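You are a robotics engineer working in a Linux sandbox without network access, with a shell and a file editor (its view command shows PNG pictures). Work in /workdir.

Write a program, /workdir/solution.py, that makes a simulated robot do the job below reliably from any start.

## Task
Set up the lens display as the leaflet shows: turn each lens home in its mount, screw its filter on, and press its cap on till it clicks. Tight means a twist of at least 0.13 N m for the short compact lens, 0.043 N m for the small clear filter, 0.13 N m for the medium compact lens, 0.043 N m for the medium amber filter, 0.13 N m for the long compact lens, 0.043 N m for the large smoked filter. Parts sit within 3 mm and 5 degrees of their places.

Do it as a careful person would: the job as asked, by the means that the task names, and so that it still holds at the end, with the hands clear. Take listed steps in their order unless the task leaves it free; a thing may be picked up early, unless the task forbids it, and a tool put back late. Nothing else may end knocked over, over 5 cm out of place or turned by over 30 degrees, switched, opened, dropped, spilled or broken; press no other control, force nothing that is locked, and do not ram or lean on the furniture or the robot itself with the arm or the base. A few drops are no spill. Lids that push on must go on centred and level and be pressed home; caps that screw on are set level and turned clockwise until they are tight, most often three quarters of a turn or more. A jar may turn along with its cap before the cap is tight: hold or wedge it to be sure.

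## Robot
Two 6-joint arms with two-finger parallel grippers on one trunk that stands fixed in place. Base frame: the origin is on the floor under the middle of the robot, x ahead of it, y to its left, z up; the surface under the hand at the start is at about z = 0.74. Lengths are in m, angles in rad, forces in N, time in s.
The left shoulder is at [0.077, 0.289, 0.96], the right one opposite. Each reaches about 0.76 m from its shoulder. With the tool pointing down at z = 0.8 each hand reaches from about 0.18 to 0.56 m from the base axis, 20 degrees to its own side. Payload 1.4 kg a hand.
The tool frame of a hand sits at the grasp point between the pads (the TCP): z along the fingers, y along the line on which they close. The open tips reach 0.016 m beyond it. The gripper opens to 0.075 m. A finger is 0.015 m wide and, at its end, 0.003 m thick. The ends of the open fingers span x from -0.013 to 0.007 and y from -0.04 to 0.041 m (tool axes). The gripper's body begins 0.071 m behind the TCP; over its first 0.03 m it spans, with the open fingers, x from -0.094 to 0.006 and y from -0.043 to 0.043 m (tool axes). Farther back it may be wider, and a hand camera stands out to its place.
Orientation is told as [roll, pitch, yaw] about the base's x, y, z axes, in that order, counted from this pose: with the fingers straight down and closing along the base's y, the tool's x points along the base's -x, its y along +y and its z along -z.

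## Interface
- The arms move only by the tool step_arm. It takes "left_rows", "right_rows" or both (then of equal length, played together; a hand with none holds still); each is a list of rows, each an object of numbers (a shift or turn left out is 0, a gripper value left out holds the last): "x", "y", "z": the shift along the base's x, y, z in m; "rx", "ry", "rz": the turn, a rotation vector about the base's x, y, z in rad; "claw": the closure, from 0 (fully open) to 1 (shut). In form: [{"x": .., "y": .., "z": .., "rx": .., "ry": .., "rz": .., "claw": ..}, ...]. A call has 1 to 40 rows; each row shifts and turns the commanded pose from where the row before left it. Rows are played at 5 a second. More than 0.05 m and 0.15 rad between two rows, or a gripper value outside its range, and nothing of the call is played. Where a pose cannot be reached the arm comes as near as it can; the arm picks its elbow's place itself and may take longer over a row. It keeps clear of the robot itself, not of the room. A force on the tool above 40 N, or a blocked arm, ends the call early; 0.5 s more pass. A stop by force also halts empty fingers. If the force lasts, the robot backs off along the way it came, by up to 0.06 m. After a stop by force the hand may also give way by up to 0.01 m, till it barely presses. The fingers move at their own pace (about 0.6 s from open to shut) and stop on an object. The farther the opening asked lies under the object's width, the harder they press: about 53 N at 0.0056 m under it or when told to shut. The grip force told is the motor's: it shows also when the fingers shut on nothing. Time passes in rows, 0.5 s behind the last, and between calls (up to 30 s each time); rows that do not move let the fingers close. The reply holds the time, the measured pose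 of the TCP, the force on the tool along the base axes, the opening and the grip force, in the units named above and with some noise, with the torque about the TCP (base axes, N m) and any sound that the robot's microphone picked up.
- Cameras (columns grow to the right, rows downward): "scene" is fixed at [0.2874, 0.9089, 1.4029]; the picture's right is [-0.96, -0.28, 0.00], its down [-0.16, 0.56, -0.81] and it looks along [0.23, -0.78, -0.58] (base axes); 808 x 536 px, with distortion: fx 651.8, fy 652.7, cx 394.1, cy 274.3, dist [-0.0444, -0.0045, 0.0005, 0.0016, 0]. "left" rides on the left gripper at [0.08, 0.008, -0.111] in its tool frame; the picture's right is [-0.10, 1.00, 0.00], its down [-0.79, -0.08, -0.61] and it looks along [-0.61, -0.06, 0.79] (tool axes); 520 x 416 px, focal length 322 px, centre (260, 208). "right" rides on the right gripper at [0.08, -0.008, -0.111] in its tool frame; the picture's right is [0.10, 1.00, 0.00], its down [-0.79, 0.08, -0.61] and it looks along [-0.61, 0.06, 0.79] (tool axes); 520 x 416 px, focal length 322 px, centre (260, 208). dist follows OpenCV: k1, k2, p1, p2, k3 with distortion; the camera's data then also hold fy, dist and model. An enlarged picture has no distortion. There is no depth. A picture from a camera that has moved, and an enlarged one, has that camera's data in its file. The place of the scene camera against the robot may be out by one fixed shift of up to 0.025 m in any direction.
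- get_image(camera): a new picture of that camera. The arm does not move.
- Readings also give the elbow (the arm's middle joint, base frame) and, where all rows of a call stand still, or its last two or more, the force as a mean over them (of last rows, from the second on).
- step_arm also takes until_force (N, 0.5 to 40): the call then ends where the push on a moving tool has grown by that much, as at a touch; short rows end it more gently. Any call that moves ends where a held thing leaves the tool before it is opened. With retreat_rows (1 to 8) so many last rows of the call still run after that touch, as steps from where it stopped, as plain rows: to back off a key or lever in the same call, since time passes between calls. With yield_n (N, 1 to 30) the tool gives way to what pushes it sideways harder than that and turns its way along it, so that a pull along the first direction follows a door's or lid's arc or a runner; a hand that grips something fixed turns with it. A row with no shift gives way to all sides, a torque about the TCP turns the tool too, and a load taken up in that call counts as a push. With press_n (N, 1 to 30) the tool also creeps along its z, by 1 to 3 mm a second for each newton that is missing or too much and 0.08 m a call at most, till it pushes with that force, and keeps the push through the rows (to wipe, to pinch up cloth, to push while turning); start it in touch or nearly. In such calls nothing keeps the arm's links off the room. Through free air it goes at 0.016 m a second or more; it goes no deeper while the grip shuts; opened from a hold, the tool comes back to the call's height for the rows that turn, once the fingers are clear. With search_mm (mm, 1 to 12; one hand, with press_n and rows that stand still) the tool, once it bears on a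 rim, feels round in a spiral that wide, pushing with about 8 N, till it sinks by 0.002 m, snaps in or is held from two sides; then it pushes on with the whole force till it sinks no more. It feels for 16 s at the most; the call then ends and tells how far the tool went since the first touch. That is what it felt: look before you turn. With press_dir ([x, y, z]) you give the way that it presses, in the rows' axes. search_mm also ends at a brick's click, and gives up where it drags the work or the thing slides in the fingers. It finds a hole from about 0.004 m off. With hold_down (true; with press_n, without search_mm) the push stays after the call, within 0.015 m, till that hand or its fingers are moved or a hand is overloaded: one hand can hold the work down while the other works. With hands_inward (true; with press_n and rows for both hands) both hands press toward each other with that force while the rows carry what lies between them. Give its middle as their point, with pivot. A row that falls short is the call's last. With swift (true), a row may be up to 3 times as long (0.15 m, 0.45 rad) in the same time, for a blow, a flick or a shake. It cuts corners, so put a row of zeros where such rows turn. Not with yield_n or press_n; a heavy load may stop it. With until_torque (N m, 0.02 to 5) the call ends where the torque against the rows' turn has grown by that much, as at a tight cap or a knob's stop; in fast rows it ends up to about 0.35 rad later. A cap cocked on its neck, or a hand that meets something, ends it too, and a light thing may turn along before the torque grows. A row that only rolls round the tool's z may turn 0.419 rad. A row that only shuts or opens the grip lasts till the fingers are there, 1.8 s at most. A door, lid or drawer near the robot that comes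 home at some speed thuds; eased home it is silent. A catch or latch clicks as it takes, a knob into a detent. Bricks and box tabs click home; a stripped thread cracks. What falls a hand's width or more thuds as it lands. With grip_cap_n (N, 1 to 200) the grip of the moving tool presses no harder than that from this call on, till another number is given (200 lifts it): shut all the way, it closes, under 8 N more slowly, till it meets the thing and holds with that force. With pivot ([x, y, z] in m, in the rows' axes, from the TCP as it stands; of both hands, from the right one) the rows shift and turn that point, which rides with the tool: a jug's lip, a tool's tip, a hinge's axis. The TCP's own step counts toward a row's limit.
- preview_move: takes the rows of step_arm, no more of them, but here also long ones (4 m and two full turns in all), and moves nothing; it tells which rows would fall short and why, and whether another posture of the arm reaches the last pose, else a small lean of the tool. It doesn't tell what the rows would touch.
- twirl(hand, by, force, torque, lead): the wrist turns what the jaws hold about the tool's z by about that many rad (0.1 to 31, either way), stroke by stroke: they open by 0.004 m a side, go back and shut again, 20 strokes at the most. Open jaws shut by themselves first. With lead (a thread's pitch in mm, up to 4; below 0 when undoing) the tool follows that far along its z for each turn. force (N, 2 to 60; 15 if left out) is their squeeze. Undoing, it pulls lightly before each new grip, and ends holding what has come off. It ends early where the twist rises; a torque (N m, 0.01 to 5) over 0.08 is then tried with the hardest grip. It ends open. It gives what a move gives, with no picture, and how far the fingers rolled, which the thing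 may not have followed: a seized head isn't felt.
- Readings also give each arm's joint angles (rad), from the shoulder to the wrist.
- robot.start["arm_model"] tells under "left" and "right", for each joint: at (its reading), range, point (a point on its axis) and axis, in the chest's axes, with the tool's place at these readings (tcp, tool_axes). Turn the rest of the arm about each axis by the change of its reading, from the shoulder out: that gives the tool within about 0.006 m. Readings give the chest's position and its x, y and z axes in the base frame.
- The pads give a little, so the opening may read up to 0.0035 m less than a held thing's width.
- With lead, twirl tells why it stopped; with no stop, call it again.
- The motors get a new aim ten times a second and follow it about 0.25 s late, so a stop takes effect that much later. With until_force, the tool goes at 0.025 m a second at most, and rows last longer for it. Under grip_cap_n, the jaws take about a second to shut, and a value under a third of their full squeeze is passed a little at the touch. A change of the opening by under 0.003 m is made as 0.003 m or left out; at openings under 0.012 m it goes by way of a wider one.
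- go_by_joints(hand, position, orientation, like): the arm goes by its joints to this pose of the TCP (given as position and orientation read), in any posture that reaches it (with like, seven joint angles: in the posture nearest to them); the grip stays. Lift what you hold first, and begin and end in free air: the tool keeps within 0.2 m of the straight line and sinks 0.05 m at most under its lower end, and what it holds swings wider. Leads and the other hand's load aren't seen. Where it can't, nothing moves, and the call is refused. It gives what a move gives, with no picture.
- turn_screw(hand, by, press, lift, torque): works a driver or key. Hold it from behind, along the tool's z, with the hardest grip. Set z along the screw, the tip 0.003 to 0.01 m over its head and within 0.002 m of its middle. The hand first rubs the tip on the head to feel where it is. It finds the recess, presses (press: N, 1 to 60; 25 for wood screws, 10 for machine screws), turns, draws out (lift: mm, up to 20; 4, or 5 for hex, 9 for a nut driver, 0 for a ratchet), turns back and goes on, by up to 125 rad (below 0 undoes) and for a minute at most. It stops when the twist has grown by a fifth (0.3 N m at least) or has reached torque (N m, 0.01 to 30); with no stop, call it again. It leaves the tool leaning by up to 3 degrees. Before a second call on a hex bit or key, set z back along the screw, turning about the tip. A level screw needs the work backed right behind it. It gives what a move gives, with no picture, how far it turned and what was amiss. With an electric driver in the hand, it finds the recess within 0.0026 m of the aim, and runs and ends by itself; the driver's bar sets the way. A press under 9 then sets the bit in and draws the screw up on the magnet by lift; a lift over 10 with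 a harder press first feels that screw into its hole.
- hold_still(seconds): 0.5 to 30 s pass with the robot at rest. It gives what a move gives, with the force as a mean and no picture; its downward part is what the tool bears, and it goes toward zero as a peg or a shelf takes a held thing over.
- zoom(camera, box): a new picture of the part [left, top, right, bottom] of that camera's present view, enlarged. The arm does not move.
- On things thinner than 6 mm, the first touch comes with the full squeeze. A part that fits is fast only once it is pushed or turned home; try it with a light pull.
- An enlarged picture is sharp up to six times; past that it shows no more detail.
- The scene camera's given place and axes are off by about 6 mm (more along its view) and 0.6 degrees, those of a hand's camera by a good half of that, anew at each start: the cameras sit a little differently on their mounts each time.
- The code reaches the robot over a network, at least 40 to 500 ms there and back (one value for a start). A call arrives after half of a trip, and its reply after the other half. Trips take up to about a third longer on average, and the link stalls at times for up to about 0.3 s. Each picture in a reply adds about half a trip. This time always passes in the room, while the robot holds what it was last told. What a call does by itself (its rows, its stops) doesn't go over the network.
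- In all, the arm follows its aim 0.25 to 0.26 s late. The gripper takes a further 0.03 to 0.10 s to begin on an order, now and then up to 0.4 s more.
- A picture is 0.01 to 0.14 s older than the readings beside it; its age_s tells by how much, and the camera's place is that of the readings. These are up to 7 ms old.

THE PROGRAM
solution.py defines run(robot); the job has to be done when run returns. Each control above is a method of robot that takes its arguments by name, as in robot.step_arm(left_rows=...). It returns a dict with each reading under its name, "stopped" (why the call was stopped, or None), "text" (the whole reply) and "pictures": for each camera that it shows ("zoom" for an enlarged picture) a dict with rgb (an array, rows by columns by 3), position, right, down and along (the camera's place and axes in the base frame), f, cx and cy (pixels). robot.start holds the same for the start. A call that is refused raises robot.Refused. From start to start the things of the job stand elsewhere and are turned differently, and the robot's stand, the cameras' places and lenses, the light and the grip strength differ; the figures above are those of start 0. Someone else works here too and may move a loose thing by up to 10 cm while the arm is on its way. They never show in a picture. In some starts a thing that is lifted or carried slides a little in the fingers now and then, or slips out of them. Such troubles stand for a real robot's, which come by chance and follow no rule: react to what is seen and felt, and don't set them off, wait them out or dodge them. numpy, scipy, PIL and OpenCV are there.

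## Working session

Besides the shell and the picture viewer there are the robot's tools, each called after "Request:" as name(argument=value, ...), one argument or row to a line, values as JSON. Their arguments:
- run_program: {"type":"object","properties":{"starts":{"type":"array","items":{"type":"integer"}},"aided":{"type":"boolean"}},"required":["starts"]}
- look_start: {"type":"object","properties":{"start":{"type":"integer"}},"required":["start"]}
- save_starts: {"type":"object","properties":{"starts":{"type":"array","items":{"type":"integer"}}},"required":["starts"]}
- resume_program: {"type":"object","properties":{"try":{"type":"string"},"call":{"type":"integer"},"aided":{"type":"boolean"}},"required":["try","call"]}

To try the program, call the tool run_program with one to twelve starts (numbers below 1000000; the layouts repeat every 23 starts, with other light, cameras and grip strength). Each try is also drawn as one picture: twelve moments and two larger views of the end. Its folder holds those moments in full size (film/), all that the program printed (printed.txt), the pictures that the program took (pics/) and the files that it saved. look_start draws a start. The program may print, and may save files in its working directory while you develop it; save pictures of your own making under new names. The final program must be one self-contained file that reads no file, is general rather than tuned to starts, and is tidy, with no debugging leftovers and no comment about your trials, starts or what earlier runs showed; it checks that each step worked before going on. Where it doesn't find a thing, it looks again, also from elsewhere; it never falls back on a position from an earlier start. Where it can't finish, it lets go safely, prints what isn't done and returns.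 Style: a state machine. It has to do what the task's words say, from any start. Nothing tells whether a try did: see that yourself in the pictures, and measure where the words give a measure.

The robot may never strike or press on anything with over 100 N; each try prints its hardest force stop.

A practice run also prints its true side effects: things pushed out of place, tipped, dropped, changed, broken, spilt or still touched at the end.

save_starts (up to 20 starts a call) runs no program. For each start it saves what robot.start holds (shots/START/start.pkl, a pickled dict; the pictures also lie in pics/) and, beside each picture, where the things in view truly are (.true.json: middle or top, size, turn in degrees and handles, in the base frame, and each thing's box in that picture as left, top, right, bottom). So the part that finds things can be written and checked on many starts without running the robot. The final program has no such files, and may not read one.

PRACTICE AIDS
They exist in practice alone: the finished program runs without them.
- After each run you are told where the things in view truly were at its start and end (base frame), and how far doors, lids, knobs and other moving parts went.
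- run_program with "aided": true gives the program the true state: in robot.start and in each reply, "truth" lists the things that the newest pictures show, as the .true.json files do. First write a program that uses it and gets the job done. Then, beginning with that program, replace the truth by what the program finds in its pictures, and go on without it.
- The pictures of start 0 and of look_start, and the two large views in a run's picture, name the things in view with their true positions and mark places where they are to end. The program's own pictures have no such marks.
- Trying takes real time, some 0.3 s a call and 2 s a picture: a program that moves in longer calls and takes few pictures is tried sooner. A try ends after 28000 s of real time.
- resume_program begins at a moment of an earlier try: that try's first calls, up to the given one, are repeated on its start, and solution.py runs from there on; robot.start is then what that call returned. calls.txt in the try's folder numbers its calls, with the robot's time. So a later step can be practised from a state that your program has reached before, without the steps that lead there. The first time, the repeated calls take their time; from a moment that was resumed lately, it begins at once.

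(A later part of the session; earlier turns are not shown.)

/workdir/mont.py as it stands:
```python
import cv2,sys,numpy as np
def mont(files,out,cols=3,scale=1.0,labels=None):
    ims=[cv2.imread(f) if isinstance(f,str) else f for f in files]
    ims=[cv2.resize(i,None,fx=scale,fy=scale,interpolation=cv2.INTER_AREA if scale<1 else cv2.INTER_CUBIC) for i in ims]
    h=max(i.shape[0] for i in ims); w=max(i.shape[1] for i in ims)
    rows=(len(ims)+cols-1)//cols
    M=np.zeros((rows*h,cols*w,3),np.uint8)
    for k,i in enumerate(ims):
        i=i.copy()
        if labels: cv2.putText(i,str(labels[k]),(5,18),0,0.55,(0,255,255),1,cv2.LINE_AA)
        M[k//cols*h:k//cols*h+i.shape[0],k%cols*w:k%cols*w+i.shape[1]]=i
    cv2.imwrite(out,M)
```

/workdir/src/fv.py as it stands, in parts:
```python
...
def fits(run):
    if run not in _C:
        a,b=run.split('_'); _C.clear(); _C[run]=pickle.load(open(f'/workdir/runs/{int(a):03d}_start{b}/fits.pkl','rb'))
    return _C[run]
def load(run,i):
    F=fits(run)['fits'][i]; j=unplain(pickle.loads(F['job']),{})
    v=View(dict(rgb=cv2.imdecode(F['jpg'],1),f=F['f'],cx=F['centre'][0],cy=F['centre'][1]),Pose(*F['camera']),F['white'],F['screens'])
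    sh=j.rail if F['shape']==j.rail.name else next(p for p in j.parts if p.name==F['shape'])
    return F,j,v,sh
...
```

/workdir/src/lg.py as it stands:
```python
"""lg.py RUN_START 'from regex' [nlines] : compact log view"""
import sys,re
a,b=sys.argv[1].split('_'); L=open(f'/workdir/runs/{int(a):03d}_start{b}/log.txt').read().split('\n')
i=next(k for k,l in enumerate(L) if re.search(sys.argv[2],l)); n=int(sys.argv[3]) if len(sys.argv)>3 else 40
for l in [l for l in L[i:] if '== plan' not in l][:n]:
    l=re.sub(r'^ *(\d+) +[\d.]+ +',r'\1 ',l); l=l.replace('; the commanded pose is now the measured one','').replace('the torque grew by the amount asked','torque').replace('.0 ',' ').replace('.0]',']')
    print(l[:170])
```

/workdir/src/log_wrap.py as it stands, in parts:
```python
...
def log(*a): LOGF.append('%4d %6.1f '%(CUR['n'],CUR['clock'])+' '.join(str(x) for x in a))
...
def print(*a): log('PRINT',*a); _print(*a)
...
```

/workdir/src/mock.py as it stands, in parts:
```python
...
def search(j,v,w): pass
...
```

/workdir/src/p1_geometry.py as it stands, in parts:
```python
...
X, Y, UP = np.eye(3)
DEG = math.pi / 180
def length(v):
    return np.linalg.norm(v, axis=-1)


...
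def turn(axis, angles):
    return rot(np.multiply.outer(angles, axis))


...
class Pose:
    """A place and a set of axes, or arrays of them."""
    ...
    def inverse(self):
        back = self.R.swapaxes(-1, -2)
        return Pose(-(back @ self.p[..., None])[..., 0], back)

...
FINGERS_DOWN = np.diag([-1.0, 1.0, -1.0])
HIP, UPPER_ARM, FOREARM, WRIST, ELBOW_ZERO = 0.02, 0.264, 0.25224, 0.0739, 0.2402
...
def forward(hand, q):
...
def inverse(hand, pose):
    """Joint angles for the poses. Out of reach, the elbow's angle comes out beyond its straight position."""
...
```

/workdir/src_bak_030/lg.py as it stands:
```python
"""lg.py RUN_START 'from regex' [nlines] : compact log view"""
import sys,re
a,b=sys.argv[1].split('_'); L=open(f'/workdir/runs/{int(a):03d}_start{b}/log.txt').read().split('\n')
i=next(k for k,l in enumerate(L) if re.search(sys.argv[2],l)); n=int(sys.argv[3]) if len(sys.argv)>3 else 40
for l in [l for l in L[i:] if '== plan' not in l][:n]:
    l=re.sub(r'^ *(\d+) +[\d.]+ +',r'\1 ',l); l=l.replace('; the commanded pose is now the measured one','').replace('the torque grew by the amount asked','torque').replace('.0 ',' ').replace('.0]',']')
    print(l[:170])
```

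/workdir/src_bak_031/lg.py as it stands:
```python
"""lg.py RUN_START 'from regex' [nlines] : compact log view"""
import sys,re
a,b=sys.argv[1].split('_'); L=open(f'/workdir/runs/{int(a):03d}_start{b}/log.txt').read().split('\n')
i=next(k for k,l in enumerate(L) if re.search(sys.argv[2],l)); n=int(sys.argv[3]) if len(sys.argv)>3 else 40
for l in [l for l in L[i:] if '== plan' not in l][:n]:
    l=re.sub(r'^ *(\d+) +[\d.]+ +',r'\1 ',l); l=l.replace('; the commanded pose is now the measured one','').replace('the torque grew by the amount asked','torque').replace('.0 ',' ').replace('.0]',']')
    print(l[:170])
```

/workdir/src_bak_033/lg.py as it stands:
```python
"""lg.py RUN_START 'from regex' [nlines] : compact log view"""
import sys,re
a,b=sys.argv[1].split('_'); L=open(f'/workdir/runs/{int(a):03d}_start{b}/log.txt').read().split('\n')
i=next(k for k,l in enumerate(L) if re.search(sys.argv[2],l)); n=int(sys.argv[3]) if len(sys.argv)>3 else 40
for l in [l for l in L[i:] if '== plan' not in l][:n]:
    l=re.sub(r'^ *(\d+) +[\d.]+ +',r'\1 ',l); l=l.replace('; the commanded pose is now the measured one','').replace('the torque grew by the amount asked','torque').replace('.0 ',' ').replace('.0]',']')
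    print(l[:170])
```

```bash
cd /workdir/src; python - <<'EOF'
import re,glob,numpy as np
free=[];firm=[];odd=[]
for d in sorted(glob.glob('/workdir/runs/033_start*')):
    L=[l for l in open(d+'/log.txt') if ' stroke ' in l or '== tighten' in l]
    for i,l in enumerate(L):
        if 'stroke' not in l: part=re.search('tighten (\w+ \w+)',l)[1]; continue
        seg=re.findall(r'(-?\d+)([*!]?):(-?[\d.]+)',l)
        t=[float(x[2]) for x in seg if not x[1]]
        last2= i+1==len(L) or 'stroke' not in L[i+1] or i+2==len(L) or 'stroke' not in L[i+2]
        if 'FIRM' in l:
            firm.append(t[-1]); free+=t[:-1]
            if not last2: odd.append((d[-7:],part,re.sub(r' +',' ',l[12:110])))
        else:
            free+=t
            if t and max(t)>0.16: odd.append((d[-7:],part,re.sub(r' +',' ',l[12:110])))
print(len(free),np.percentile(free,[0,5,50,90,95,99,100]),len(firm),np.percentile(firm,[0,5,25,50,75,95,100]))
for o in odd: print(*o)
EOF
python lg.py 33_12 '== tighten clear' 48
```

```text
430 [-0.03    0.      0.06    0.12    0.1455  0.2042  0.22  ] 147 [0.23  0.28  0.35  0.43  0.525 0.667 0.83 ]
start13 smoked filter  stroke 130 of 130 lean 16 26*:-0.03 7:0.17 10*:-0.06 10:0.07 2*:-0.07 7:0.09 10*:-0.04 11:0.0
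start14 amber filter  stroke 25 of 100 FIRM lean 30 18*:-0.05 5:0.48 gap [47.7] true [538.0 65.0 815.0] tilt 0 yaw 0
start14 amber filter  stroke 20 of 20 lean 31 0*:-0.05 9:0.21 7*:-0.02 4:0.02 gap [25.1] true [538.0 65.0 815.0] ti
start14 amber filter  stroke 25 of 100 FIRM lean 29 2*:-0.09 7:0.18 8*:-0.04 6:0.34 gap [47.7] true [538.0 65.0 815.
start15 clear filter  stroke 180 of 180 lean 1 25*:0.00 8:0.17 146:0.17 gap [40.8] true [449.0 219.0 802.0] tilt 0 
_start3 amber filter  stroke 180 of 180 lean 1 18*:0.02 6:0.06 21*:0.00 10:0.07 21*:-0.01 8:0.13 46*:0.00 9:0.18 41
_start4 smoked filter  stroke 170 of 185 FIRM lean 5 5*:-0.02 8:0.02 2*:-0.05 9:0.05 21*:-0.04 10:0.02 87*:0.00 7:0.1
_start4 smoked filter  stroke 185 of 185 lean 5 95*:-0.04 10:0.02 13*:-0.01 11:0.08 10*:-0.01 9:0.14 2*:0.02 10:0.12
_start4 smoked filter  stroke 170 of 185 FIRM lean 5 5*:0.00 9:0.14 1*:0.02 9:0.05 12*:-0.01 8:0.04 4*:-0.04 11:-0.01
462 == tighten clear filter left [596.8 67.5 802.1] true [595 71 802] tilt 0 yaw -33.0
466 match#39 short lens  OK 0.86 174 d [0.2 -1.8 -0.2] tilt 0.2
469 match#40 short lens  OK 0.93 180 d [0.4 2.8 0.5] tilt 0.4
472 settle [-1.7 -3.8 7.6] -> [-0.7 -0.1 0.7] rot 0.2 calls 3
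473 grip [40.7] 16.4 moved [0.3 -0.4 0.4]
475 stroke 90 of 90  lean 35 90:0.01 gap [40.7] true [595 71 802] tilt 0 yaw -123.0
492 settle [-0.7 1.2 2.3] -> [0.9 -0.3 -0.9] rot 0.3 calls 14
493 grip [41] 16.4 moved [0.6 0.8 -0.3]
495 stroke 90 of 90  lean 35 90:0.02 gap [41] true [595 71 802] tilt 0 yaw 147.0
500 settle [-0.9 1.5 2.2] -> [0.5 1.2 -0.5] rot 0.2 calls 2
501 grip [48.6] 16.5 moved [0.1 -2.4 -2]
527 settle [-1 -0.7 -5.8] -> [0 1 -0.7] rot 0.3 calls 25
528 grip [40.7] 16.7 moved [0.7 -1.2 -0.6]
530 stroke 90 of 90  lean 35 90:0.03 gap [40.7] true [595 71 802] tilt 0 yaw 57.0
554 settle [-1.5 1.4 1.4] -> [-0.5 1.1 -0.2] rot 0.1 calls 21
555 grip [40.7] 16.3 moved [1.5 -1 -0.1]
557 stroke 90 of 90  lean 36 90:0.06 gap [40.7] true [595 71 802] tilt 0 yaw -33.0
596 PRINT clear filter: the hand does not get to its place
596 == recover clear filter left [597.4 68.5 802.4] true [595 71 802] tilt 0 yaw -33.0
599 == inspect clear filter left [597.4 68.5 802.4] true [595 71 802] tilt 0 yaw -33.0
603 match#41 short lens  OK 0.77 180 d [2.3 -2.5 -2.4] tilt 0.6
605 match#42 short lens  OK 0.82 176 d [-2 0.8 2.2] tilt 0.4
605 match#43 short lens  OK 0.79 183 d [-0.2 0.1 0.2] tilt 0.7
605 sits False
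607 match#44 clear filter  OK 0.49 45 d [-4.9 2.5 3.7] tilt 1.9
607 move left lean 30 cost 1 seat spots 58
607 == pick clear filter left [594.8 68.4 803.7] true [595 71 802] tilt 0 yaw -33.0
611 match#45 clear filter  FAIL 0.42 42 d [-20.9 13.7 14.3] tilt 2.4
611 == find clear filter left [594.8 68.4 803.7] true [595 71 802] tilt 0 yaw -33.0
615 search#46 clear filter nowhere true [595 71 802] tilt 0 yaw -33.0
617 sync moved [-1 -1.5 2.2] lead [ 0.6 -0.7 -1.5  1.3  0.8  0.7] [ 0.4 -0.5 -1.3  1.   0.7  0.7]
619 search#47 clear filter nowhere true [595 71 802] tilt 0 yaw -33.0
623 search#48 clear filter [581 492.2 749.7][0.01 0.   1.  ] true [595 71 802] tilt 0 yaw -33.0
627 search#49 clear filter nowhere true [595 71 802] tilt 0 yaw -33.0
631 search#50 clear filter nowhere true [595 71 802] tilt 0 yaw -33.0
635 search#51 clear filter nowhere true [595 71 802] tilt 0 yaw -33.0
639 search#52 clear filter nowhere true [595 71 802] tilt 0 yaw -33.0
643 search#53 clear filter nowhere true [595 71 802] tilt 0 yaw -33.0
647 search#54 clear filter [569 489.2 753.6][-0.01 -0.01  1.  ] true [595 71 802] tilt 0 yaw -33.0
651 search#55 clear filter nowhere true [595 71 802] tilt 0 yaw -33.0
655 search#56 clear filter nowhere true [595 71 802] tilt 0 yaw -33.0
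661 search#57 clear filter nowhere true [595 71 802] tilt 0 yaw -33.0
665 search#58 clear filter nowhere true [595 71 802] tilt 0 yaw -33.0
669 search#59 clear filter nowhere true [595 71 802] tilt 0 yaw -33.0
673 search#60 clear filter nowhere true [595 71 802] tilt 0 yaw -33.0
676 search#61 clear filter [548 504.6 755.8][-0.01  0.    1.  ] true [595 71 802] tilt 0 yaw -33.0
680 sync moved [2 0.8 1.1] lead [ 0.1  0.9 -1.2 -0.1  0.1  0.1] [ 0.1  0.7 -0.7 -0.1  0.1  0.1]
682 search#62 clear filter nowhere true [595 71 802] tilt 0 yaw -33.0<stdin>:6: SyntaxWarning: invalid escape sequence '\w'
```

```bash
cd /workdir/src; cat > t31.py <<'EOF'
from dv import *
import re
run=sys.argv[1]; n=[]
for d in sorted(glob.glob(f'/workdir/runs/{run}_start*')):
    st=None
    for l in open(d+'/log.txt'):
        m=re.search(r'== (\w+)',l)
        if m: st=m[1]
        m=re.search(r'settle .* calls (\d+)',l)
        if m: n.append((st,int(m[1])))
        if 'does not get to' in l: print(d[-8:],st,l[:60].strip()); n.append((st,37))
for s in sorted(set(x for x,_ in n)):
    v=np.array([c for x,c in n if x==s]); print(s,len(v),'sum',v.sum(),np.percentile(v,[25,50,75,90,95,99]))
EOF
python t31.py 033; python t31.py 032; cat > t32.py <<'EOF'
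from dv import *
a,b=sys.argv[1].split('_'); L=pickle.load(open(f'/workdir/runs/{int(a):03d}_start{b}/fits.pkl','rb'))['leads']
np.set_printoptions(precision=2)
for n,h,q0,q,aim,e in L:
    if int(sys.argv[2])<=n<=int(sys.argv[3]): print(n,'ask',' '.join('%5.2f'%x for x in (aim-q0)/DEG),'| dq',' '.join('%5.2f'%x for x in (q-q0)/DEG),'| e',' '.join('%4.1f'%x for x in e*1000))
print(q/DEG)
EOF
python t32.py 33_12 558 596
```

```text
_start12 tighten 596  873.9 PRINT clear filter: the hand does not get to its
_start13 tighten 747 1171.7 PRINT amber filter: the hand does not get to its
_start13 pick 1093 1706.4 PRINT small cap: the hand does not get to its pl
_start14 tighten 1164 1382.7 PRINT smoked filter: the hand does not get to it
_start15 tighten 854 1419.9 PRINT smoked filter: the hand does not get to it
centre 20 sum 103 [ 3.    4.5   6.25  8.2  10.4  16.48]
insert 118 sum 863 [ 2.25  5.   10.75 16.3  19.15 24.66]
pick 298 sum 836 [ 1.    2.    3.    5.3   8.15 14.06]
push_home 10 sum 29 [2.   3.   3.   4.2  5.1  5.82]
roll 6 sum 13 [2.   2.   2.   2.5  2.75 2.95]
tighten 345 sum 2880 [ 3.    5.   11.   19.   25.   36.12]
2_start0 pick 502  630.6 PRINT long lens: the hand does not get to its pl
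_start14 pick 628  548.5 PRINT long lens: the hand does not get to its pl
_start14 pick 690  600.8 PRINT long lens: the hand does not get to its pl
_start14 pick 750  652.0 PRINT long lens: the hand does not get to its pl
_start14 pick 806  701.0 PRINT long lens: the hand does not get to its pl
_start14 pick 862  756.3 PRINT long lens: the hand does not get to its pl
_start14 pick 925  809.8 PRINT long lens: the hand does not get to its pl
_start14 pick 981  859.0 PRINT long lens: the hand does not get to its pl
_start18 insert 668  767.6 PRINT long lens: the hand does not get to its pl
_start18 insert 1850 2138.7 PRINT small cap: the hand does not get to its pl
insert 144 sum 674 [ 1.    2.    6.   11.7  16.   30.55]
pick 224 sum 588 [ 0.  1.  2.  5.  8. 37.]
roll 13 sum 9 [0.   1.   1.   1.   1.4  1.88]
tighten 228 sum 758 [ 1.  2.  4.  8. 11. 14.]
561 ask  0.51  2.95 -3.23  2.18  0.80  0.60 | dq  0.06  1.67 -1.88  1.24  0.19  0.38 | e -2.3  2.1 -5.2
562 ask  0.57 -0.85 -1.71 -0.45  0.74  0.22 | dq  0.21 -0.35 -0.98 -0.39  0.28 -0.08 | e  3.1 -2.2  4.3
563 ask -0.26 -0.50  0.65  0.82 -0.39  0.30 | dq -0.23 -0.40  2.25 -0.33 -0.13  0.11 | e -3.0  3.2 -4.0
564 ask  0.30  0.85 -2.86  1.44 -0.25  0.20 | dq  0.19  0.18 -1.23  0.73 -0.03  0.10 | e -1.8  0.2  0.1
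565 ask -0.21  0.74 -1.55 -0.81 -0.22  0.09 | dq -0.03 -0.13  0.22 -1.16 -0.03  0.03 | e  1.7 -1.4  1.5
566 ask -0.21  1.18 -2.00  1.18 -0.20 -0.61 | dq -0.19  0.16 -0.41  0.40 -0.06 -0.40 | e  2.2  0.5  1.7
567 ask  0.33  1.21 -1.68  1.29 -0.14 -0.21 | dq  0.16 -0.13  0.89 -0.45  0.02 -0.18 | e -0.2  0.1 -1.4
568 ask  0.17 -0.63 -1.70  1.77 -0.16 -0.02 | dq  0.10 -0.07 -0.22  1.15  0.03  0.15 | e -3.5  0.7 -0.8
569 ask -0.27  0.90 -2.17 -0.58 -0.19 -0.17 | dq -0.16  0.03 -0.27 -0.89 -0.01 -0.09 | e  1.2  0.1  1.3
570 ask  0.20  0.94  0.31  0.48 -0.37 -0.08 | dq  0.16  0.13  2.21 -0.95 -0.15 -0.11 | e -5.6  1.4 -11.1
571 ask -0.28  0.81 -3.86  2.75  0.41  0.03 | dq -0.21 -0.03 -1.63  1.44  0.05  0.01 | e -3.0  2.6 -3.5
572 ask  0.28  1.04 -2.53  1.41  0.48  0.59 | dq  0.15  0.07 -1.36  0.88  0.05  0.21 | e -1.3  0.0  2.3
573 ask -0.20  1.20  0.42 -0.91  0.54  0.38 | dq -0.20 -0.07  1.73 -1.52  0.04 -0.01 | e -1.9  2.8 -4.8
574 ask  0.33  1.44 -2.60  1.29  0.50  0.39 | dq  0.13  0.03 -0.56  0.45  0.18  0.07 | e -1.6  1.7 -2.4
575 ask  0.24  1.59 -2.37  1.14 -0.39  0.32 | dq  0.11  0.27 -0.67  0.40 -0.15  0.10 | e -1.5 -0.2 -1.9
576 ask -0.21 -0.64 -1.68 -0.42  0.38  0.22 | dq -0.24 -0.25  0.47 -1.15  0.16 -0.08 | e  2.3  1.2 -0.6
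577 ask  0.34  0.71 -2.19  1.79 -0.39  0.30 | dq  0.15 -0.00 -0.18  0.87 -0.05  0.17 | e -0.6  0.7 -0.6
579 ask  0.25  0.66 -2.25  1.33 -0.42  0.03 | dq  0.18  0.12 -0.08  0.37  0.03  0.10 | e -3.9  1.4 -6.2
580 ask -0.27  0.55 -2.80  1.34 -0.64 -0.07 | dq -0.21  0.01 -0.62  0.42 -0.09 -0.03 | e -2.1  2.6 -3.4
581 ask  0.28  0.61 -2.28  0.93 -0.64 -0.04 | dq  0.21 -0.06 -0.96  0.53 -0.26  0.04 | e -1.1 -1.2  1.6
582 ask -0.24  0.81  0.39 -0.69  0.53 -0.08 | dq -0.23  0.02  2.09 -1.46  0.32 -0.08 | e -3.2  3.7 -8.2
583 ask  0.31  0.79 -3.21  1.59 -0.43 -0.00 | dq  0.16  0.01 -1.26  0.82 -0.13 -0.06 | e -1.8  0.7 -2.5
584 ask  0.14  0.86 -2.18  0.95 -0.30  0.06 | dq  0.01  0.02 -0.04  0.02  0.00  0.01 | e -1.8  0.6 -2.5
585 ask -0.20  0.91 -2.15  1.08 -0.30  0.05 | dq -0.16 -0.10  0.14 -0.06 -0.01  0.05 | e -1.3  2.1 -2.3
586 ask  0.30  1.15 -2.25  1.32 -0.29  0.00 | dq  0.12 -0.02 -0.04  0.15 -0.17 -0.04 | e -2.3  0.7 -2.2
587 ask  0.17  1.34 -2.22  1.18  0.40  0.04 | dq  0.03  0.01 -0.05  0.02  0.14  0.10 | e -2.1  0.7 -1.9
588 ask  0.15  1.49 -2.17  1.16  0.26 -0.06 | dq  0.03  0.36 -0.86  0.47  0.22  0.01 | e -1.0  0.4 -1.0
590 ask  0.21 -0.63 -2.27  1.04 -0.40  0.08 | dq  0.13 -0.40 -0.11  0.07 -0.14 -0.00 | e -2.5  0.3 -1.7
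591 ask -0.26  0.85 -2.40  1.14 -0.26  0.09 | dq -0.25  0.11 -0.13 -0.27  0.07 -0.01 | e -0.2  2.1 -1.6
592 ask  0.33  0.94 -2.30  1.87 -0.41  0.10 | dq  0.08  0.12 -0.66  0.71 -0.24  0.01 | e -0.9  0.8 -0.2
594 ask  0.39  0.76 -1.48  0.46  0.38  0.01 | dq  0.23  0.04  0.32 -0.24  0.10  0.10 | e -2.9  1.2 -4.1
595 ask  0.16  0.87 -2.61  1.02  0.28 -0.08 | dq  0.01 -0.03 -0.54  0.19 -0.09 -0.12 | e -1.5  0.1 -1.2
[35.41 52.29 52.22 75.49 90.11  1.2 ]
```

```bash
cd /workdir/src; cat > t33.py <<'EOF'
from dv import *
a,b=sys.argv[1].split('_'); T=pickle.load(open(f'/workdir/runs/{int(a):03d}_start{b}/fits.pkl','rb'))['trace']
for i,t in enumerate(T[:-1]):
    if int(sys.argv[2])<=t['n']<=int(sys.argv[3]) and t['pos'] is not None:
        h=t['hand']; o=t['ori']; P=Pose(t['pos'],turn(UP,o[2])@turn(Y,o[1])@turn(X,o[0])@FINGERS_DOWN); q=inverse(h,P); aim=T[i+1]['aim']
        if len(sys.argv)>4 and (t['n']-int(sys.argv[2]))%int(sys.argv[4]): continue
        print(t['n'],t['call'][:4],'%.1f'%t['clock'],'lead',' '.join('%5.2f'%x for x in (aim-q)/DEG),'| mm',' '.join('%5.1f'%x for x in (forward(h,aim).p-P.p)*1000),'| q',' '.join('%.1f'%x for x in q/DEG))
EOF
python t33.py 33_12 462 504; python t33.py 33_12 526 534;  python t33.py 33_12 553 561
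```

```text
462 step 686.6 lead  0.05 -1.28  0.51  0.55  0.20  0.19 | mm  -2.3   1.0   8.2 | q 24.1 51.1 59.9 39.0 92.6 4.3
463 step 689.4 lead  0.23  1.00 -0.82  0.45  0.34  0.01 | mm  -0.6  -1.1  -5.1 | q 30.6 55.6 53.4 46.7 117.6 48.1
464 go_b 690.4 lead  0.26  1.04 -0.94  0.55  0.43  0.04 | mm  -0.6  -1.2  -4.8 | q 30.6 55.6 53.5 46.6 117.5 48.0
465 hold 691.7 lead  0.26  1.04 -0.94  0.55  0.43  0.04 | mm  -0.6  -1.2  -4.8 | q 30.6 55.6 53.5 46.6 117.5 48.0
467 step 694.4 lead -0.34  1.16 -0.99 -0.10 -0.34 -0.67 | mm   2.7   1.7  -5.8 | q 28.9 62.6 47.2 45.0 117.0 46.1
468 hold 695.7 lead -0.33  1.09 -0.84 -0.18 -0.34 -0.66 | mm   2.5   1.7  -5.9 | q 28.8 62.6 47.1 45.0 117.0 46.1
470 step 697.4 lead -0.31  1.00  0.18 -0.15 -0.23 -0.55 | mm  -1.5   4.0 -10.7 | q 28.4 63.0 47.8 43.9 116.7 45.4
471 step 698.4 lead -0.27  0.93  0.49 -0.62 -0.21 -0.59 | mm  -1.2   3.3 -11.2 | q 28.3 63.1 47.7 44.0 116.7 45.4
472 step 699.4 lead -0.09  0.13 -0.15  0.03 -0.07  0.03 | mm   0.5   0.5  -0.5 | q 28.4 63.0 47.8 44.0 116.7 45.4
473 step 701.8 lead -0.05  0.21 -0.23  0.18  0.14  0.03 | mm   0.2   0.9  -0.9 | q 28.4 62.9 47.9 43.9 116.5 45.4
474 step 703.0 lead -0.20  1.36  0.57  1.69 -0.72  0.03 | mm -11.4   6.1 -18.8 | q 28.6 63.0 48.2 43.6 116.4 45.3
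475 step 707.4 lead -0.54  2.19 -0.18  2.17  0.04 -0.28 | mm -10.7   9.5 -22.5 | q 18.8 62.9 48.5 43.5 65.2 -43.2
476 step 708.4 lead -0.08  0.11  0.09  0.02 -0.04  0.07 | mm  -0.5   0.9  -1.6 | q 18.9 62.8 48.4 43.5 65.2 -43.3
477 step 709.6 lead -0.10  0.24 -0.41  0.40 -0.05  0.05 | mm  -0.0   0.9  -0.5 | q 18.9 62.7 48.9 43.1 65.2 -43.3
478 step 714.3 lead  0.38  1.16 -1.06  0.57  0.75  0.32 | mm  -1.0  -1.7  -5.5 | q 28.2 62.3 48.8 43.5 116.3 45.4
479 step 715.3 lead  0.29  1.37 -1.40  0.21  0.51  0.37 | mm   1.3  -2.6  -5.4 | q 28.5 62.7 48.7 42.9 117.0 45.3
480 step 716.3 lead -0.04  1.45 -1.51  0.65 -0.15  0.15 | mm   0.7  -0.4  -6.5 | q 28.3 62.6 48.8 42.7 116.8 45.6
481 step 717.3 lead  0.13  1.14 -0.92  0.47 -0.21 -0.22 | mm  -1.3  -1.4  -6.7 | q 28.4 63.0 48.2 43.2 116.6 45.2
482 step 718.3 lead  0.01  0.11 -0.03 -0.03 -0.04 -0.06 | mm  -0.1  -0.2  -0.9 | q 28.4 62.8 48.2 43.2 116.6 45.2
483 step 719.4 lead -0.03  0.46 -0.17  0.49  0.04  0.02 | mm  -1.9   1.5  -4.1 | q 28.4 63.0 48.7 43.2 116.5 45.2
484 step 720.6 lead  0.08 -0.40 -0.85  0.12  0.40 -0.00 | mm   3.9  -1.7   8.8 | q 28.3 62.8 48.8 43.9 116.6 45.2
485 step 721.8 lead  0.11  0.67 -0.39  0.03  0.20 -0.04 | mm  -0.2  -0.5  -4.2 | q 28.5 62.8 47.8 43.1 117.0 45.2
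486 step 723.0 lead -0.07  0.70  0.04  0.26 -0.29 -0.04 | mm  -2.7   1.3  -7.6 | q 28.3 62.9 48.2 43.8 116.8 45.2
487 step 724.0 lead  0.09  0.55  0.50 -0.70 -0.37  0.00 | mm  -1.5  -1.4  -7.5 | q 28.4 63.1 47.9 43.9 116.7 45.2
488 step 725.0 lead  0.12  0.18 -0.08  0.03 -0.05 -0.03 | mm  -0.7  -1.1  -1.4 | q 28.3 62.9 48.0 43.8 116.8 45.2
489 step 726.0 lead  0.16  0.54 -0.12 -0.30 -0.33 -0.10 | mm  -0.7  -2.4  -4.4 | q 28.4 63.0 48.5 43.6 116.7 45.3
490 step 727.0 lead  0.07  0.51 -0.32 -0.20 -0.30 -0.11 | mm   0.2  -1.8  -3.1 | q 28.5 63.0 48.2 43.5 116.7 45.3
491 step 728.1 lead -0.06 -0.54 -0.52  0.33  0.39 -0.01 | mm   2.7   0.5   8.2 | q 28.3 63.0 48.4 42.9 116.7 45.2
492 step 729.1 lead -0.06 -0.01 -0.05 -0.01  0.02 -0.08 | mm   0.5   0.5   0.4 | q 28.4 63.0 48.4 42.9 116.7 45.3
493 step 731.9 lead  0.06  0.27 -0.73  0.65  0.09 -0.05 | mm  -0.1  -0.3   0.7 | q 28.3 62.7 49.1 42.3 116.6 45.2
494 step 733.1 lead -0.12  1.48  0.49  1.86 -0.84  0.10 | mm -12.4   5.3 -19.8 | q 28.4 62.6 49.4 41.9 116.6 45.1
495 step 739.5 lead -0.46  2.03 -0.43  3.08  0.82 -0.85 | mm -11.6  11.6 -21.2 | q 18.7 63.1 48.7 42.6 64.4 -42.6
496 step 740.5 lead -0.04  0.18 -0.09  0.24  0.18 -0.09 | mm  -0.5   1.2  -1.7 | q 18.7 62.9 48.8 42.3 64.2 -42.6
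497 step 741.7 lead -0.03  0.25 -0.15 -0.05  0.13 -0.09 | mm   0.6   0.5  -1.6 | q 18.7 62.8 48.9 42.6 64.3 -42.6
498 step 746.3 lead  0.36  1.30 -1.39  0.84  0.67  0.67 | mm  -0.8  -2.0  -5.4 | q 28.2 62.2 49.1 43.2 116.4 45.0
499 step 747.3 lead  0.43  1.51 -1.88  1.13  0.69  0.48 | mm  -0.6  -2.6  -5.1 | q 28.3 62.6 48.9 43.0 116.7 45.2
500 step 748.4 lead  0.07  0.00 -0.10  0.25 -0.03 -0.06 | mm  -0.8  -0.4   0.2 | q 28.3 62.6 49.0 42.8 116.7 45.3
501 step 750.6 lead -0.01  0.27 -1.17  1.57  0.42 -0.12 | mm  -0.9   2.0   2.2 | q 28.3 62.4 50.0 41.5 116.3 45.4
502 step 751.8 lead -0.01  0.18 -1.25  1.31  0.53 -0.05 | mm   0.7   1.5   4.0 | q 28.3 62.5 50.1 41.7 116.2 45.3
503 step 753.0 lead  0.14  0.87 -2.16  1.50  0.54 -0.01 | mm   1.5  -0.6   2.2 | q 28.4 62.4 49.2 43.3 116.7 45.3
504 step 754.0 lead  0.01  1.38 -2.01  1.12  0.39  0.02 | mm   1.5   0.4  -3.2 | q 28.2 62.3 48.6 44.0 116.9 45.2
526 step 779.2 lead  0.10  0.54 -0.47  0.50 -0.50  0.00 | mm  -2.0  -1.7  -3.6 | q 28.5 63.0 47.8 44.0 116.9 45.2
527 step 780.2 lead  0.11 -0.00 -0.04  0.04 -0.00 -0.01 | mm  -0.4  -1.0   0.2 | q 28.4 63.0 47.8 43.9 116.9 45.2
528 step 782.6 lead  0.14  0.19 -0.61  0.86  0.38  0.07 | mm  -1.1   0.2   0.8 | q 28.3 62.9 48.4 43.1 116.5 45.2
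529 step 783.9 lead -0.02  1.63  0.10  2.09 -0.74  0.06 | mm -12.2   4.4 -19.3 | q 28.3 62.6 49.1 42.5 116.4 45.1
530 step 788.3 lead -0.42  2.35 -1.07  3.41  0.64 -0.73 | mm -11.3  10.5 -21.0 | q 18.7 62.7 49.2 42.5 64.6 -42.8
531 step 789.3 lead -0.13  0.18 -0.02  0.17  0.18 -0.16 | mm  -0.1   2.1  -2.0 | q 18.8 62.5 49.2 42.4 64.4 -42.6
532 step 790.5 lead  0.01  0.24 -1.09  0.62  0.14 -0.13 | mm   2.1  -0.3   2.9 | q 18.6 62.5 50.3 41.9 64.4 -42.6
533 step 795.1 lead  0.32  1.90 -2.85  2.03  0.64  0.69 | mm  -0.1  -1.9  -4.6 | q 28.3 61.5 50.4 42.3 116.4 45.0
534 step 796.2 lead  0.32  0.79 -0.15 -0.23 -0.28 -0.24 | mm  -2.0  -3.4  -6.8 | q 28.3 62.8 49.0 41.6 116.3 44.5
553 step 817.6 lead -0.02  0.59 -0.48  0.13 -0.23 -0.01 | mm   0.0  -0.5  -3.3 | q 28.2 62.7 48.1 43.9 116.7 45.3
554 step 818.6 lead -0.08 -0.02 -0.11  0.10 -0.03 -0.08 | mm   0.4   0.6   0.7 | q 28.3 62.8 48.2 43.8 116.7 45.3
555 step 821.0 lead  0.02 -0.02 -0.21  0.65  0.37 -0.03 | mm  -1.1   1.6   0.8 | q 28.2 62.7 48.3 43.2 116.3 45.3
556 step 822.3 lead -0.09  1.37  0.55  1.70 -0.75 -0.01 | mm -11.8   5.0 -18.8 | q 28.3 62.8 48.6 43.0 116.3 45.3
557 step 826.7 lead -0.27  2.48 -1.35  3.60  1.11 -0.63 | mm -11.2  10.2 -21.3 | q 18.5 62.6 49.4 42.3 64.1 -42.9
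558 step 827.7 lead -0.07  0.03  0.11  0.03  0.09 -0.13 | mm  -0.2   1.1  -1.0 | q 18.6 62.5 49.3 42.3 64.0 -42.7
559 step 828.9 lead -0.01 -0.02 -0.38  0.29  0.11 -0.14 | mm   0.9   0.2   1.9 | q 18.5 62.6 49.8 42.1 64.0 -42.7
560 step 833.6 lead  0.35  1.87 -2.62  1.58  0.57  0.60 | mm   0.4  -2.7  -5.0 | q 28.2 61.6 50.1 42.8 116.5 45.1
561 step 834.7 lead  0.45  1.28 -1.36  0.94  0.61  0.22 | mm  -1.8  -2.3  -5.5 | q 28.3 63.2 48.3 44.0 116.6 45.5
```

```bash
cd /workdir/src; cat > t34.py <<'EOF'
from dv import *
R=[]
for f in glob.glob('/workdir/runs/03[23]_start*/fits.pkl'):
    L=pickle.load(open(f,'rb'))['leads']
    R+=[(q0,q,aim) for n,h,q0,q,aim,e in L]
q0,q,aim=(np.array(x)/DEG for x in zip(*R)); dq=q-q0; res=aim-q; bend=q[:,2]-ELBOW_ZERO/DEG
print(len(q))
for lo,hi in ((0,30),(30,40),(40,50),(50,65),(65,85),(85,105),(105,180)):
    m=(bend>=lo)&(bend<hi); out=[]
    for j in range(6):
        a=res[m&(dq[:,j]>0.15),j]; b=res[m&(dq[:,j]<-0.15),j]
        f=lambda v:'%5.2f~%.2f'%(np.median(v),(np.percentile(v,84)-np.percentile(v,16))/2) if len(v)>3 else '    -     '
        out.append(f(a)+' '+f(b))
    print('%3d %4d'%(lo,m.sum()),' | '.join(out))
import re
for run in ('032','033'):
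    D={}
    for d in glob.glob(f'/workdir/runs/{run}_start*'):
        for l in open(d+'/log.txt'):
            m=re.search(r'== (\w+) \w+ (\w+)',l)
            if m: st=m[1],m[2]=='lens'
            m=re.search(r'grip .* moved \[(.*)\]',l)
            if m: D.setdefault(st,[]).append([float(x) for x in m[1].split()])
    for k,v in D.items(): v=np.array(v); print(run,k,len(v),'xy',np.percentile(length(v[:,:2]),[50,90,99]).round(1),'z',np.percentile(v[:,2],[1,10,50,90,99]).round(1))
EOF
python t34.py
```

```text
5397
  0   88  0.18~0.16 -0.05~0.09 |  0.94~1.11  1.33~1.69 |  0.34~0.83  0.28~0.83 |  0.78~0.84  1.27~1.11 |  0.27~0.40 -0.26~0.18 |  0.29~0.40 -0.39~0.15
 30  770  0.07~0.09 -0.06~0.09 |  0.58~0.39 -0.61~0.42 |  0.07~0.71 -0.22~0.82 |  0.15~0.59 -0.23~0.45 |  0.28~0.23 -0.18~0.14 |  0.28~0.49 -0.28~0.23
 40 1994  0.07~0.10 -0.06~0.10 |  0.62~0.37 -0.61~0.50 |  0.19~0.76 -0.13~0.62 |  0.08~0.54 -0.27~0.63 |  0.25~0.21 -0.18~0.15 |  0.27~0.39 -0.31~0.29
 50 1250  0.02~0.09 -0.09~0.15 |  0.73~0.24 -0.87~0.39 |  0.01~0.55 -0.56~0.55 |  0.29~0.40 -0.11~0.36 |  0.16~0.13 -0.24~0.16 |  0.02~0.40 -0.72~0.49
 65  619  0.05~0.11 -0.12~0.17 |  0.67~0.16 -0.85~0.35 |  0.26~0.34 -0.36~0.25 |  0.21~0.26 -0.26~0.30 |  0.18~0.15 -0.23~0.19 |  0.08~0.25 -0.66~0.56
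 85  416  0.04~0.23 -0.21~0.16 |  0.62~0.16 -0.77~0.29 |  0.21~0.30 -0.57~0.31 |  0.28~0.28 -0.30~0.29 |  0.18~0.13 -0.24~0.13 |  0.10~0.35 -0.46~0.41
105  260  0.13~0.21 -0.21~0.29 |  0.54~0.15 -0.61~0.20 |  0.23~0.23 -0.41~0.21 |  0.30~0.28 -0.35~0.30 |  0.21~0.22 -0.28~0.23 |  0.09~0.39 -0.49~0.60
032 ('pick', True) 43 xy [0.7 2.1 3.1] z [-4.1 -1.7 -0.2  0.6  1.1]
032 ('tighten', True) 46 xy [1.4 2.5 3.9] z [-3.7 -3.2 -0.4  0.8  2. ]
032 ('pick', False) 61 xy [1.3 2.8 3.4] z [-5.3 -1.6 -0.3  0.8  2.2]
032 ('tighten', False) 182 xy [1.5 2.8 3.6] z [-4.5 -1.5  0.2  2.3  3.5]
033 ('pick', True) 66 xy [0.4 0.9 2.7] z [-1.5 -0.3 -0.   0.2  1.9]
033 ('tighten', True) 73 xy [0.8 1.6 2.4] z [-1.4 -0.5  0.   0.3  1.6]
033 ('pick', False) 82 xy [0.3 0.9 1.5] z [-1.1 -0.2 -0.   0.2  0.5]
033 ('tighten', False) 268 xy [0.9 1.8 3.3] z [-2.2 -0.8 -0.   0.5  2.6]
033 ('centre', False) 20 xy [0.9 1.6 2. ] z [-1.  -0.3  0.   0.8  2. ]
```

```bash
cd /workdir/src; cat > t35.py <<'EOF'
from dv import *
R=[]
for f in glob.glob('/workdir/runs/03[23]_start*/fits.pkl'):
    L=pickle.load(open(f,'rb'))['leads']
    for a,b in zip(L,L[1:]):
        if b[0]-a[0]==1: R.append((a[4]-a[3],a[3]-a[2],b[4]-b[2],b[3]-b[2],b[3]))
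r,dq0,ask,dq,q=(np.array(x)/DEG for x in zip(*R)); bend=q[:,2]-ELBOW_ZERO/DEG
for j in (1,2,3):
  print('joint',j,'rows: previous residual (in the sense of the ask); cols: ask 0-.3-.5-.8-1.2-2 : median/p84 of dq (n)')
  s=np.sign(ask[:,j]); rr=r[:,j]*s; a=ask[:,j]*s; d=dq[:,j]*s
  for lo,hi in ((-9,-1.2),(-1.2,-0.7),(-0.7,-0.3),(-0.3,0.1),(0.1,0.5),(0.5,1),(1,9)):
    out=[]
    for al,ah in ((0,0.3),(0.3,0.5),(0.5,0.8),(0.8,1.2),(1.2,2)):
        m=(rr>=lo)&(rr<hi)&(a>=al)&(a<ah)&(bend<55)
        out.append('%5.2f/%5.2f(%3d)'%(*np.percentile(d[m],[50,84]),m.sum()) if m.sum()>4 else ' '*16)
    print('%5.1f'%lo,' '.join(out))
EOF
python t35.py
```

```text
joint 1 rows: previous residual (in the sense of the ask); cols: ask 0-.3-.5-.8-1.2-2 : median/p84 of dq (n)
 -9.0                                    0.13/ 0.25( 42)                                  
 -1.2                                    0.09/ 0.19(165)  0.10/ 0.20( 19)                 
 -0.7                                    0.09/ 0.18(387)  0.11/ 0.24( 37)                 
 -0.3  0.03/ 0.09( 13)                   0.03/ 0.11( 34)  0.17/ 0.22( 17)  0.14/ 0.33(  7)
  0.1 -0.05/ 0.17(  7) -0.02/ 0.08( 70)  0.02/ 0.17( 39)                                  
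  0.5                                    0.03/ 0.14(628)  0.07/ 0.20(468)  0.09/ 0.43( 36)
  1.0                                                     0.08/ 0.21( 78)  0.11/ 0.38(298)
joint 2 rows: previous residual (in the sense of the ask); cols: ask 0-.3-.5-.8-1.2-2 : median/p84 of dq (n)
 -9.0                   0.80/ 1.60( 35)                                                   
 -1.2  0.64/ 1.16(  6)  0.45/ 1.26( 61)  0.70/ 1.72( 23)                                  
 -0.7  0.19/ 0.81( 11)  0.22/ 0.65(148)  0.51/ 1.08( 23)  1.31/ 1.53( 15)                 
 -0.3  0.02/ 0.31( 64)  0.13/ 0.49(259)  0.34/ 0.78( 49)  0.73/ 1.28( 20)                 
  0.1  0.06/ 0.31(127)  0.09/ 0.34(361)  0.17/ 0.55(194)  0.29/ 0.84( 73)  0.83/ 1.43( 14)
  0.5                                    0.14/ 0.49(195)  0.21/ 0.64(256)  0.50/ 1.06(129)
  1.0                                                     0.05/ 0.73( 27)  0.13/ 0.68(331)
joint 3 rows: previous residual (in the sense of the ask); cols: ask 0-.3-.5-.8-1.2-2 : median/p84 of dq (n)
 -9.0                   1.06/ 1.84( 17)  1.36/ 1.64( 12)                                  
 -1.2                   0.52/ 1.01( 30)  0.90/ 1.24( 35)  1.00/ 1.17(  8)                 
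 -0.7                   0.25/ 0.56(123)  0.45/ 0.89(101)  0.95/ 1.53( 13)                 
 -0.3  0.00/ 0.20( 34)  0.23/ 0.55(232)  0.33/ 0.65(276)  0.65/ 1.01( 47)  0.65/ 1.47( 13)
  0.1  0.11/ 0.35( 81)  0.21/ 0.51(205)  0.27/ 0.60(235)  0.43/ 0.89(101)  0.51/ 1.01( 23)
  0.5                                    0.26/ 0.62(169)  0.44/ 0.87(207)  0.63/ 1.12(100)
  1.0                                                     0.20/ 0.46( 15)  0.07/ 0.66(262)
```

```bash
cd /workdir/src; cat fv.py; grep -B3 " sits" /workdir/runs/033_start*/log.txt | grep -v "^--" | sed -E 's/.*033_start([0-9]+).log.txt. *[0-9]+ +[0-9.]+ +/\1 /; s/ d \[.*//; s/match//; s/ lens +/ /' | paste - - - - | cut -c1-150;  python lg.py 33_7 '== tighten smoked' 14;  grep -B6 -A3 "large cap: it is not" /workdir/runs/033_start12/log.txt | cut -c1-130
```

```text
"""fv.py RUN idx,idx,... [cols] : draws logged fits"""
from dv import *
import zlib
def unplain(o,memo):
    if id(o) in memo: return memo[id(o)]
    if isinstance(o,dict) and '__cls' in o:
        x=object.__new__(globals()[o['__cls']]); memo[id(o)]=x
        for k,v in o.items():
            if k!='__cls': setattr(x,k,unplain(v,memo))
        return x
    if isinstance(o,list): return [unplain(x,memo) for x in o]
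    if isinstance(o,tuple): return tuple(unplain(x,memo) for x in o)
    return o
_C={}
def fits(run):
    if run not in _C:
        a,b=run.split('_'); _C.clear(); _C[run]=pickle.load(open(f'/workdir/runs/{int(a):03d}_start{b}/fits.pkl','rb'))
    return _C[run]
def load(run,i):
    F=fits(run)['fits'][i]; j=unplain(pickle.loads(F['job']),{})
    v=View(dict(rgb=cv2.imdecode(F['jpg'],1),f=F['f'],cx=F['centre'][0],cy=F['centre'][1]),Pose(*F['camera']),F['white'],F['screens'])
    sh=j.rail if F['shape']==j.rail.name else next(p for p in j.parts if p.name==F['shape'])
    return F,j,v,sh
def state(run,n,st): return unplain(pickle.loads(fits(run)['snap'][n,st]),{})
if __name__=='__main__':
    ims=[];lab=[]; raw='raw' in sys.argv
    for a in sys.argv[1:]:
        if ':' not in a: continue
        run,idx=a.split(':')
        for i in idx.split(','):
            F,j,v,sh=load(run,int(i)); oth=[p for p in j.parts if p.pose is not None and not (isinstance(sh,Lens) and p in sh.riders())]
            im=draw(v,[] if F['fit'] is None or raw else [(sh,Pose(*F['fit']))],others=oth,blind=not raw)
            ims.append(cv2.resize(im,(520,416))); lab.append(f"{run}#{i} {F['shape']} {F['ok']}")
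    mont(ims,'../v/a.png',min(3,len(ims)),1.0,lab)
11 #59 short OK 0.87 169	11 #60 short OK 0.72 162	11 #61 short OK 0.87 169	11 sits True
11 #74 long OK 0.89 131	11 #75 long OK 0.75 98	11 #76 long OK 0.91 137	11 sits True
12 #41 short OK 0.77 180	12 #42 short OK 0.82 176	12 #43 short OK 0.79 183	12 sits False
12 #122 long OK 0.59 151	12 #123 long OK 0.69 95	12 #124 long OK 0.65 103	12 sits False
12 #131 long OK 0.61 158	12 #132 long OK 0.69 94	12 #133 long OK 0.80 128	12 sits True
12 #135 long OK 0.76 121	12 #136 long OK 0.71 96	12 #137 long OK 0.72 114	12 sits True
13 #50 medium OK 0.84 132	13 #51 medium OK 0.85 131	13 #52 medium OK 0.88 139	13 sits True
14 #58 long OK 0.77 173	14 #59 long OK 0.73 161	14 #60 long OK 0.83 185	14 sits True
14 #78 long OK 0.77 185	14 #79 long OK 0.73 164	14 #80 long OK 0.80 193	14 sits True
15 #57 long OK 0.82 202	15 #58 long OK 0.71 172	15 #59 long OK 0.81 201	15 sits True
17 #64 medium OK 0.81 129	17 #65 medium OK 0.75 108	17 #66 medium OK 0.84 134	17 sits True
21 #66 medium OK 0.88 145	21 #67 medium OK 0.74 110	21 #68 medium OK 0.89 149	21 sits True
3 #65 short OK 0.67 121	3 #66 short OK 0.73 115	3 #67 short OK 0.68 113	3 sits False
3 #74 short OK 0.87 142	3 #75 short OK 0.70 110	3 #76 short OK 0.86 142	3 sits True
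3 #89 long OK 0.95 168	3 #90 long OK 0.73 108	3 #91 long OK 0.95 168	3 sits True
4 #78 long OK 0.93 158	4 #79 long OK 0.70 100	4 #80 long OK 0.91 155	4 sits True
7 #53 long OK 0.72 109	7 #54 long OK 0.76 114	7 #55 long OK 0.72 109	7 sits False
7 #77 medium OK 0.88 160	7 #78 medium OK 0.73 114	7 #79 medium OK 0.93 168	7 sits True
696 == tighten smoked filter right [414.6 43.2 839] true [408 42 841] tilt 1 yaw -25.0
702 match#52 long lens  FAIL 0.42 90 d [2.8 6.6 -15.2] tilt 1.4
702 PRINT smoked filter: it is not to be seen on its seat
702 == recover smoked filter left [414.6 43.2 839] true [408 42 841] tilt 1 yaw -25.0
705 == inspect smoked filter left [414.6 43.2 839] true [408 42 841] tilt 1 yaw -25.0
709 match#53 long lens  OK 0.72 109 d [-1.8 1.7 2.1] tilt 0.6
711 match#54 long lens  OK 0.76 114 d [-0 0.1 0.2] tilt 0.6
711 match#55 long lens  OK 0.72 109 d [-0 0.1 0.2] tilt 0.6
711 sits False
713 match#56 smoked filter  OK 0.95 40 d [-0.3 -3 1.3] tilt 0.5
713 move left lean 10 cost 0.2 seat spots 63
713 == pick smoked filter left [412.5 41.9 842.4] true [408 42 841] tilt 1 yaw -25.0
717 match#57 smoked filter  OK 1.00 38 d [0.7 0.6 -0.3] tilt 0.5
719 settle [1.3 -0.6 2.9] -> [1.3 -1 3.2] rot 0.6 calls 1
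1293 1941.3     match#131 long lens  OK 0.61 158 d [1.6 -4.0 -5.2] tilt 0.8
1295 1943.2     match#132 long lens  OK 0.69 94 d [-1.3 1.0 2.9] tilt 0.5
1295 1943.2     match#133 long lens  OK 0.80 128 d [-1.6 1.2 3.6] tilt 0.5
1295 1943.2     sits True
1295 1943.2 == centre large cap left [416.0 43.5 840.8] true [411.0 55.0 848.0] tilt 2 yaw -49.0
1299 1950.8     match#134 long lens  OK 0.54 118 d [-1.2 5.3 3.1] tilt 0.0
1299 1950.8 PRINT large cap: it is not to be seen on its seat
1299 1950.8 == recover large cap left [416.0 43.5 840.8] true [411.0 55.0 848.0] tilt 2 yaw -49.0
1302 1955.0 == inspect large cap left [416.0 43.5 840.8] true [411.0 55.0 848.0] tilt 2 yaw -49.0
1306 1962.2     match#135 long lens  OK 0.76 121 d [-2.1 1.8 4.7] tilt 0.5
```

```bash
cd /workdir/src; python fv.py 33_12:43,124,134 33_7:52,55 33_3:67
```

```text
(no output)
```

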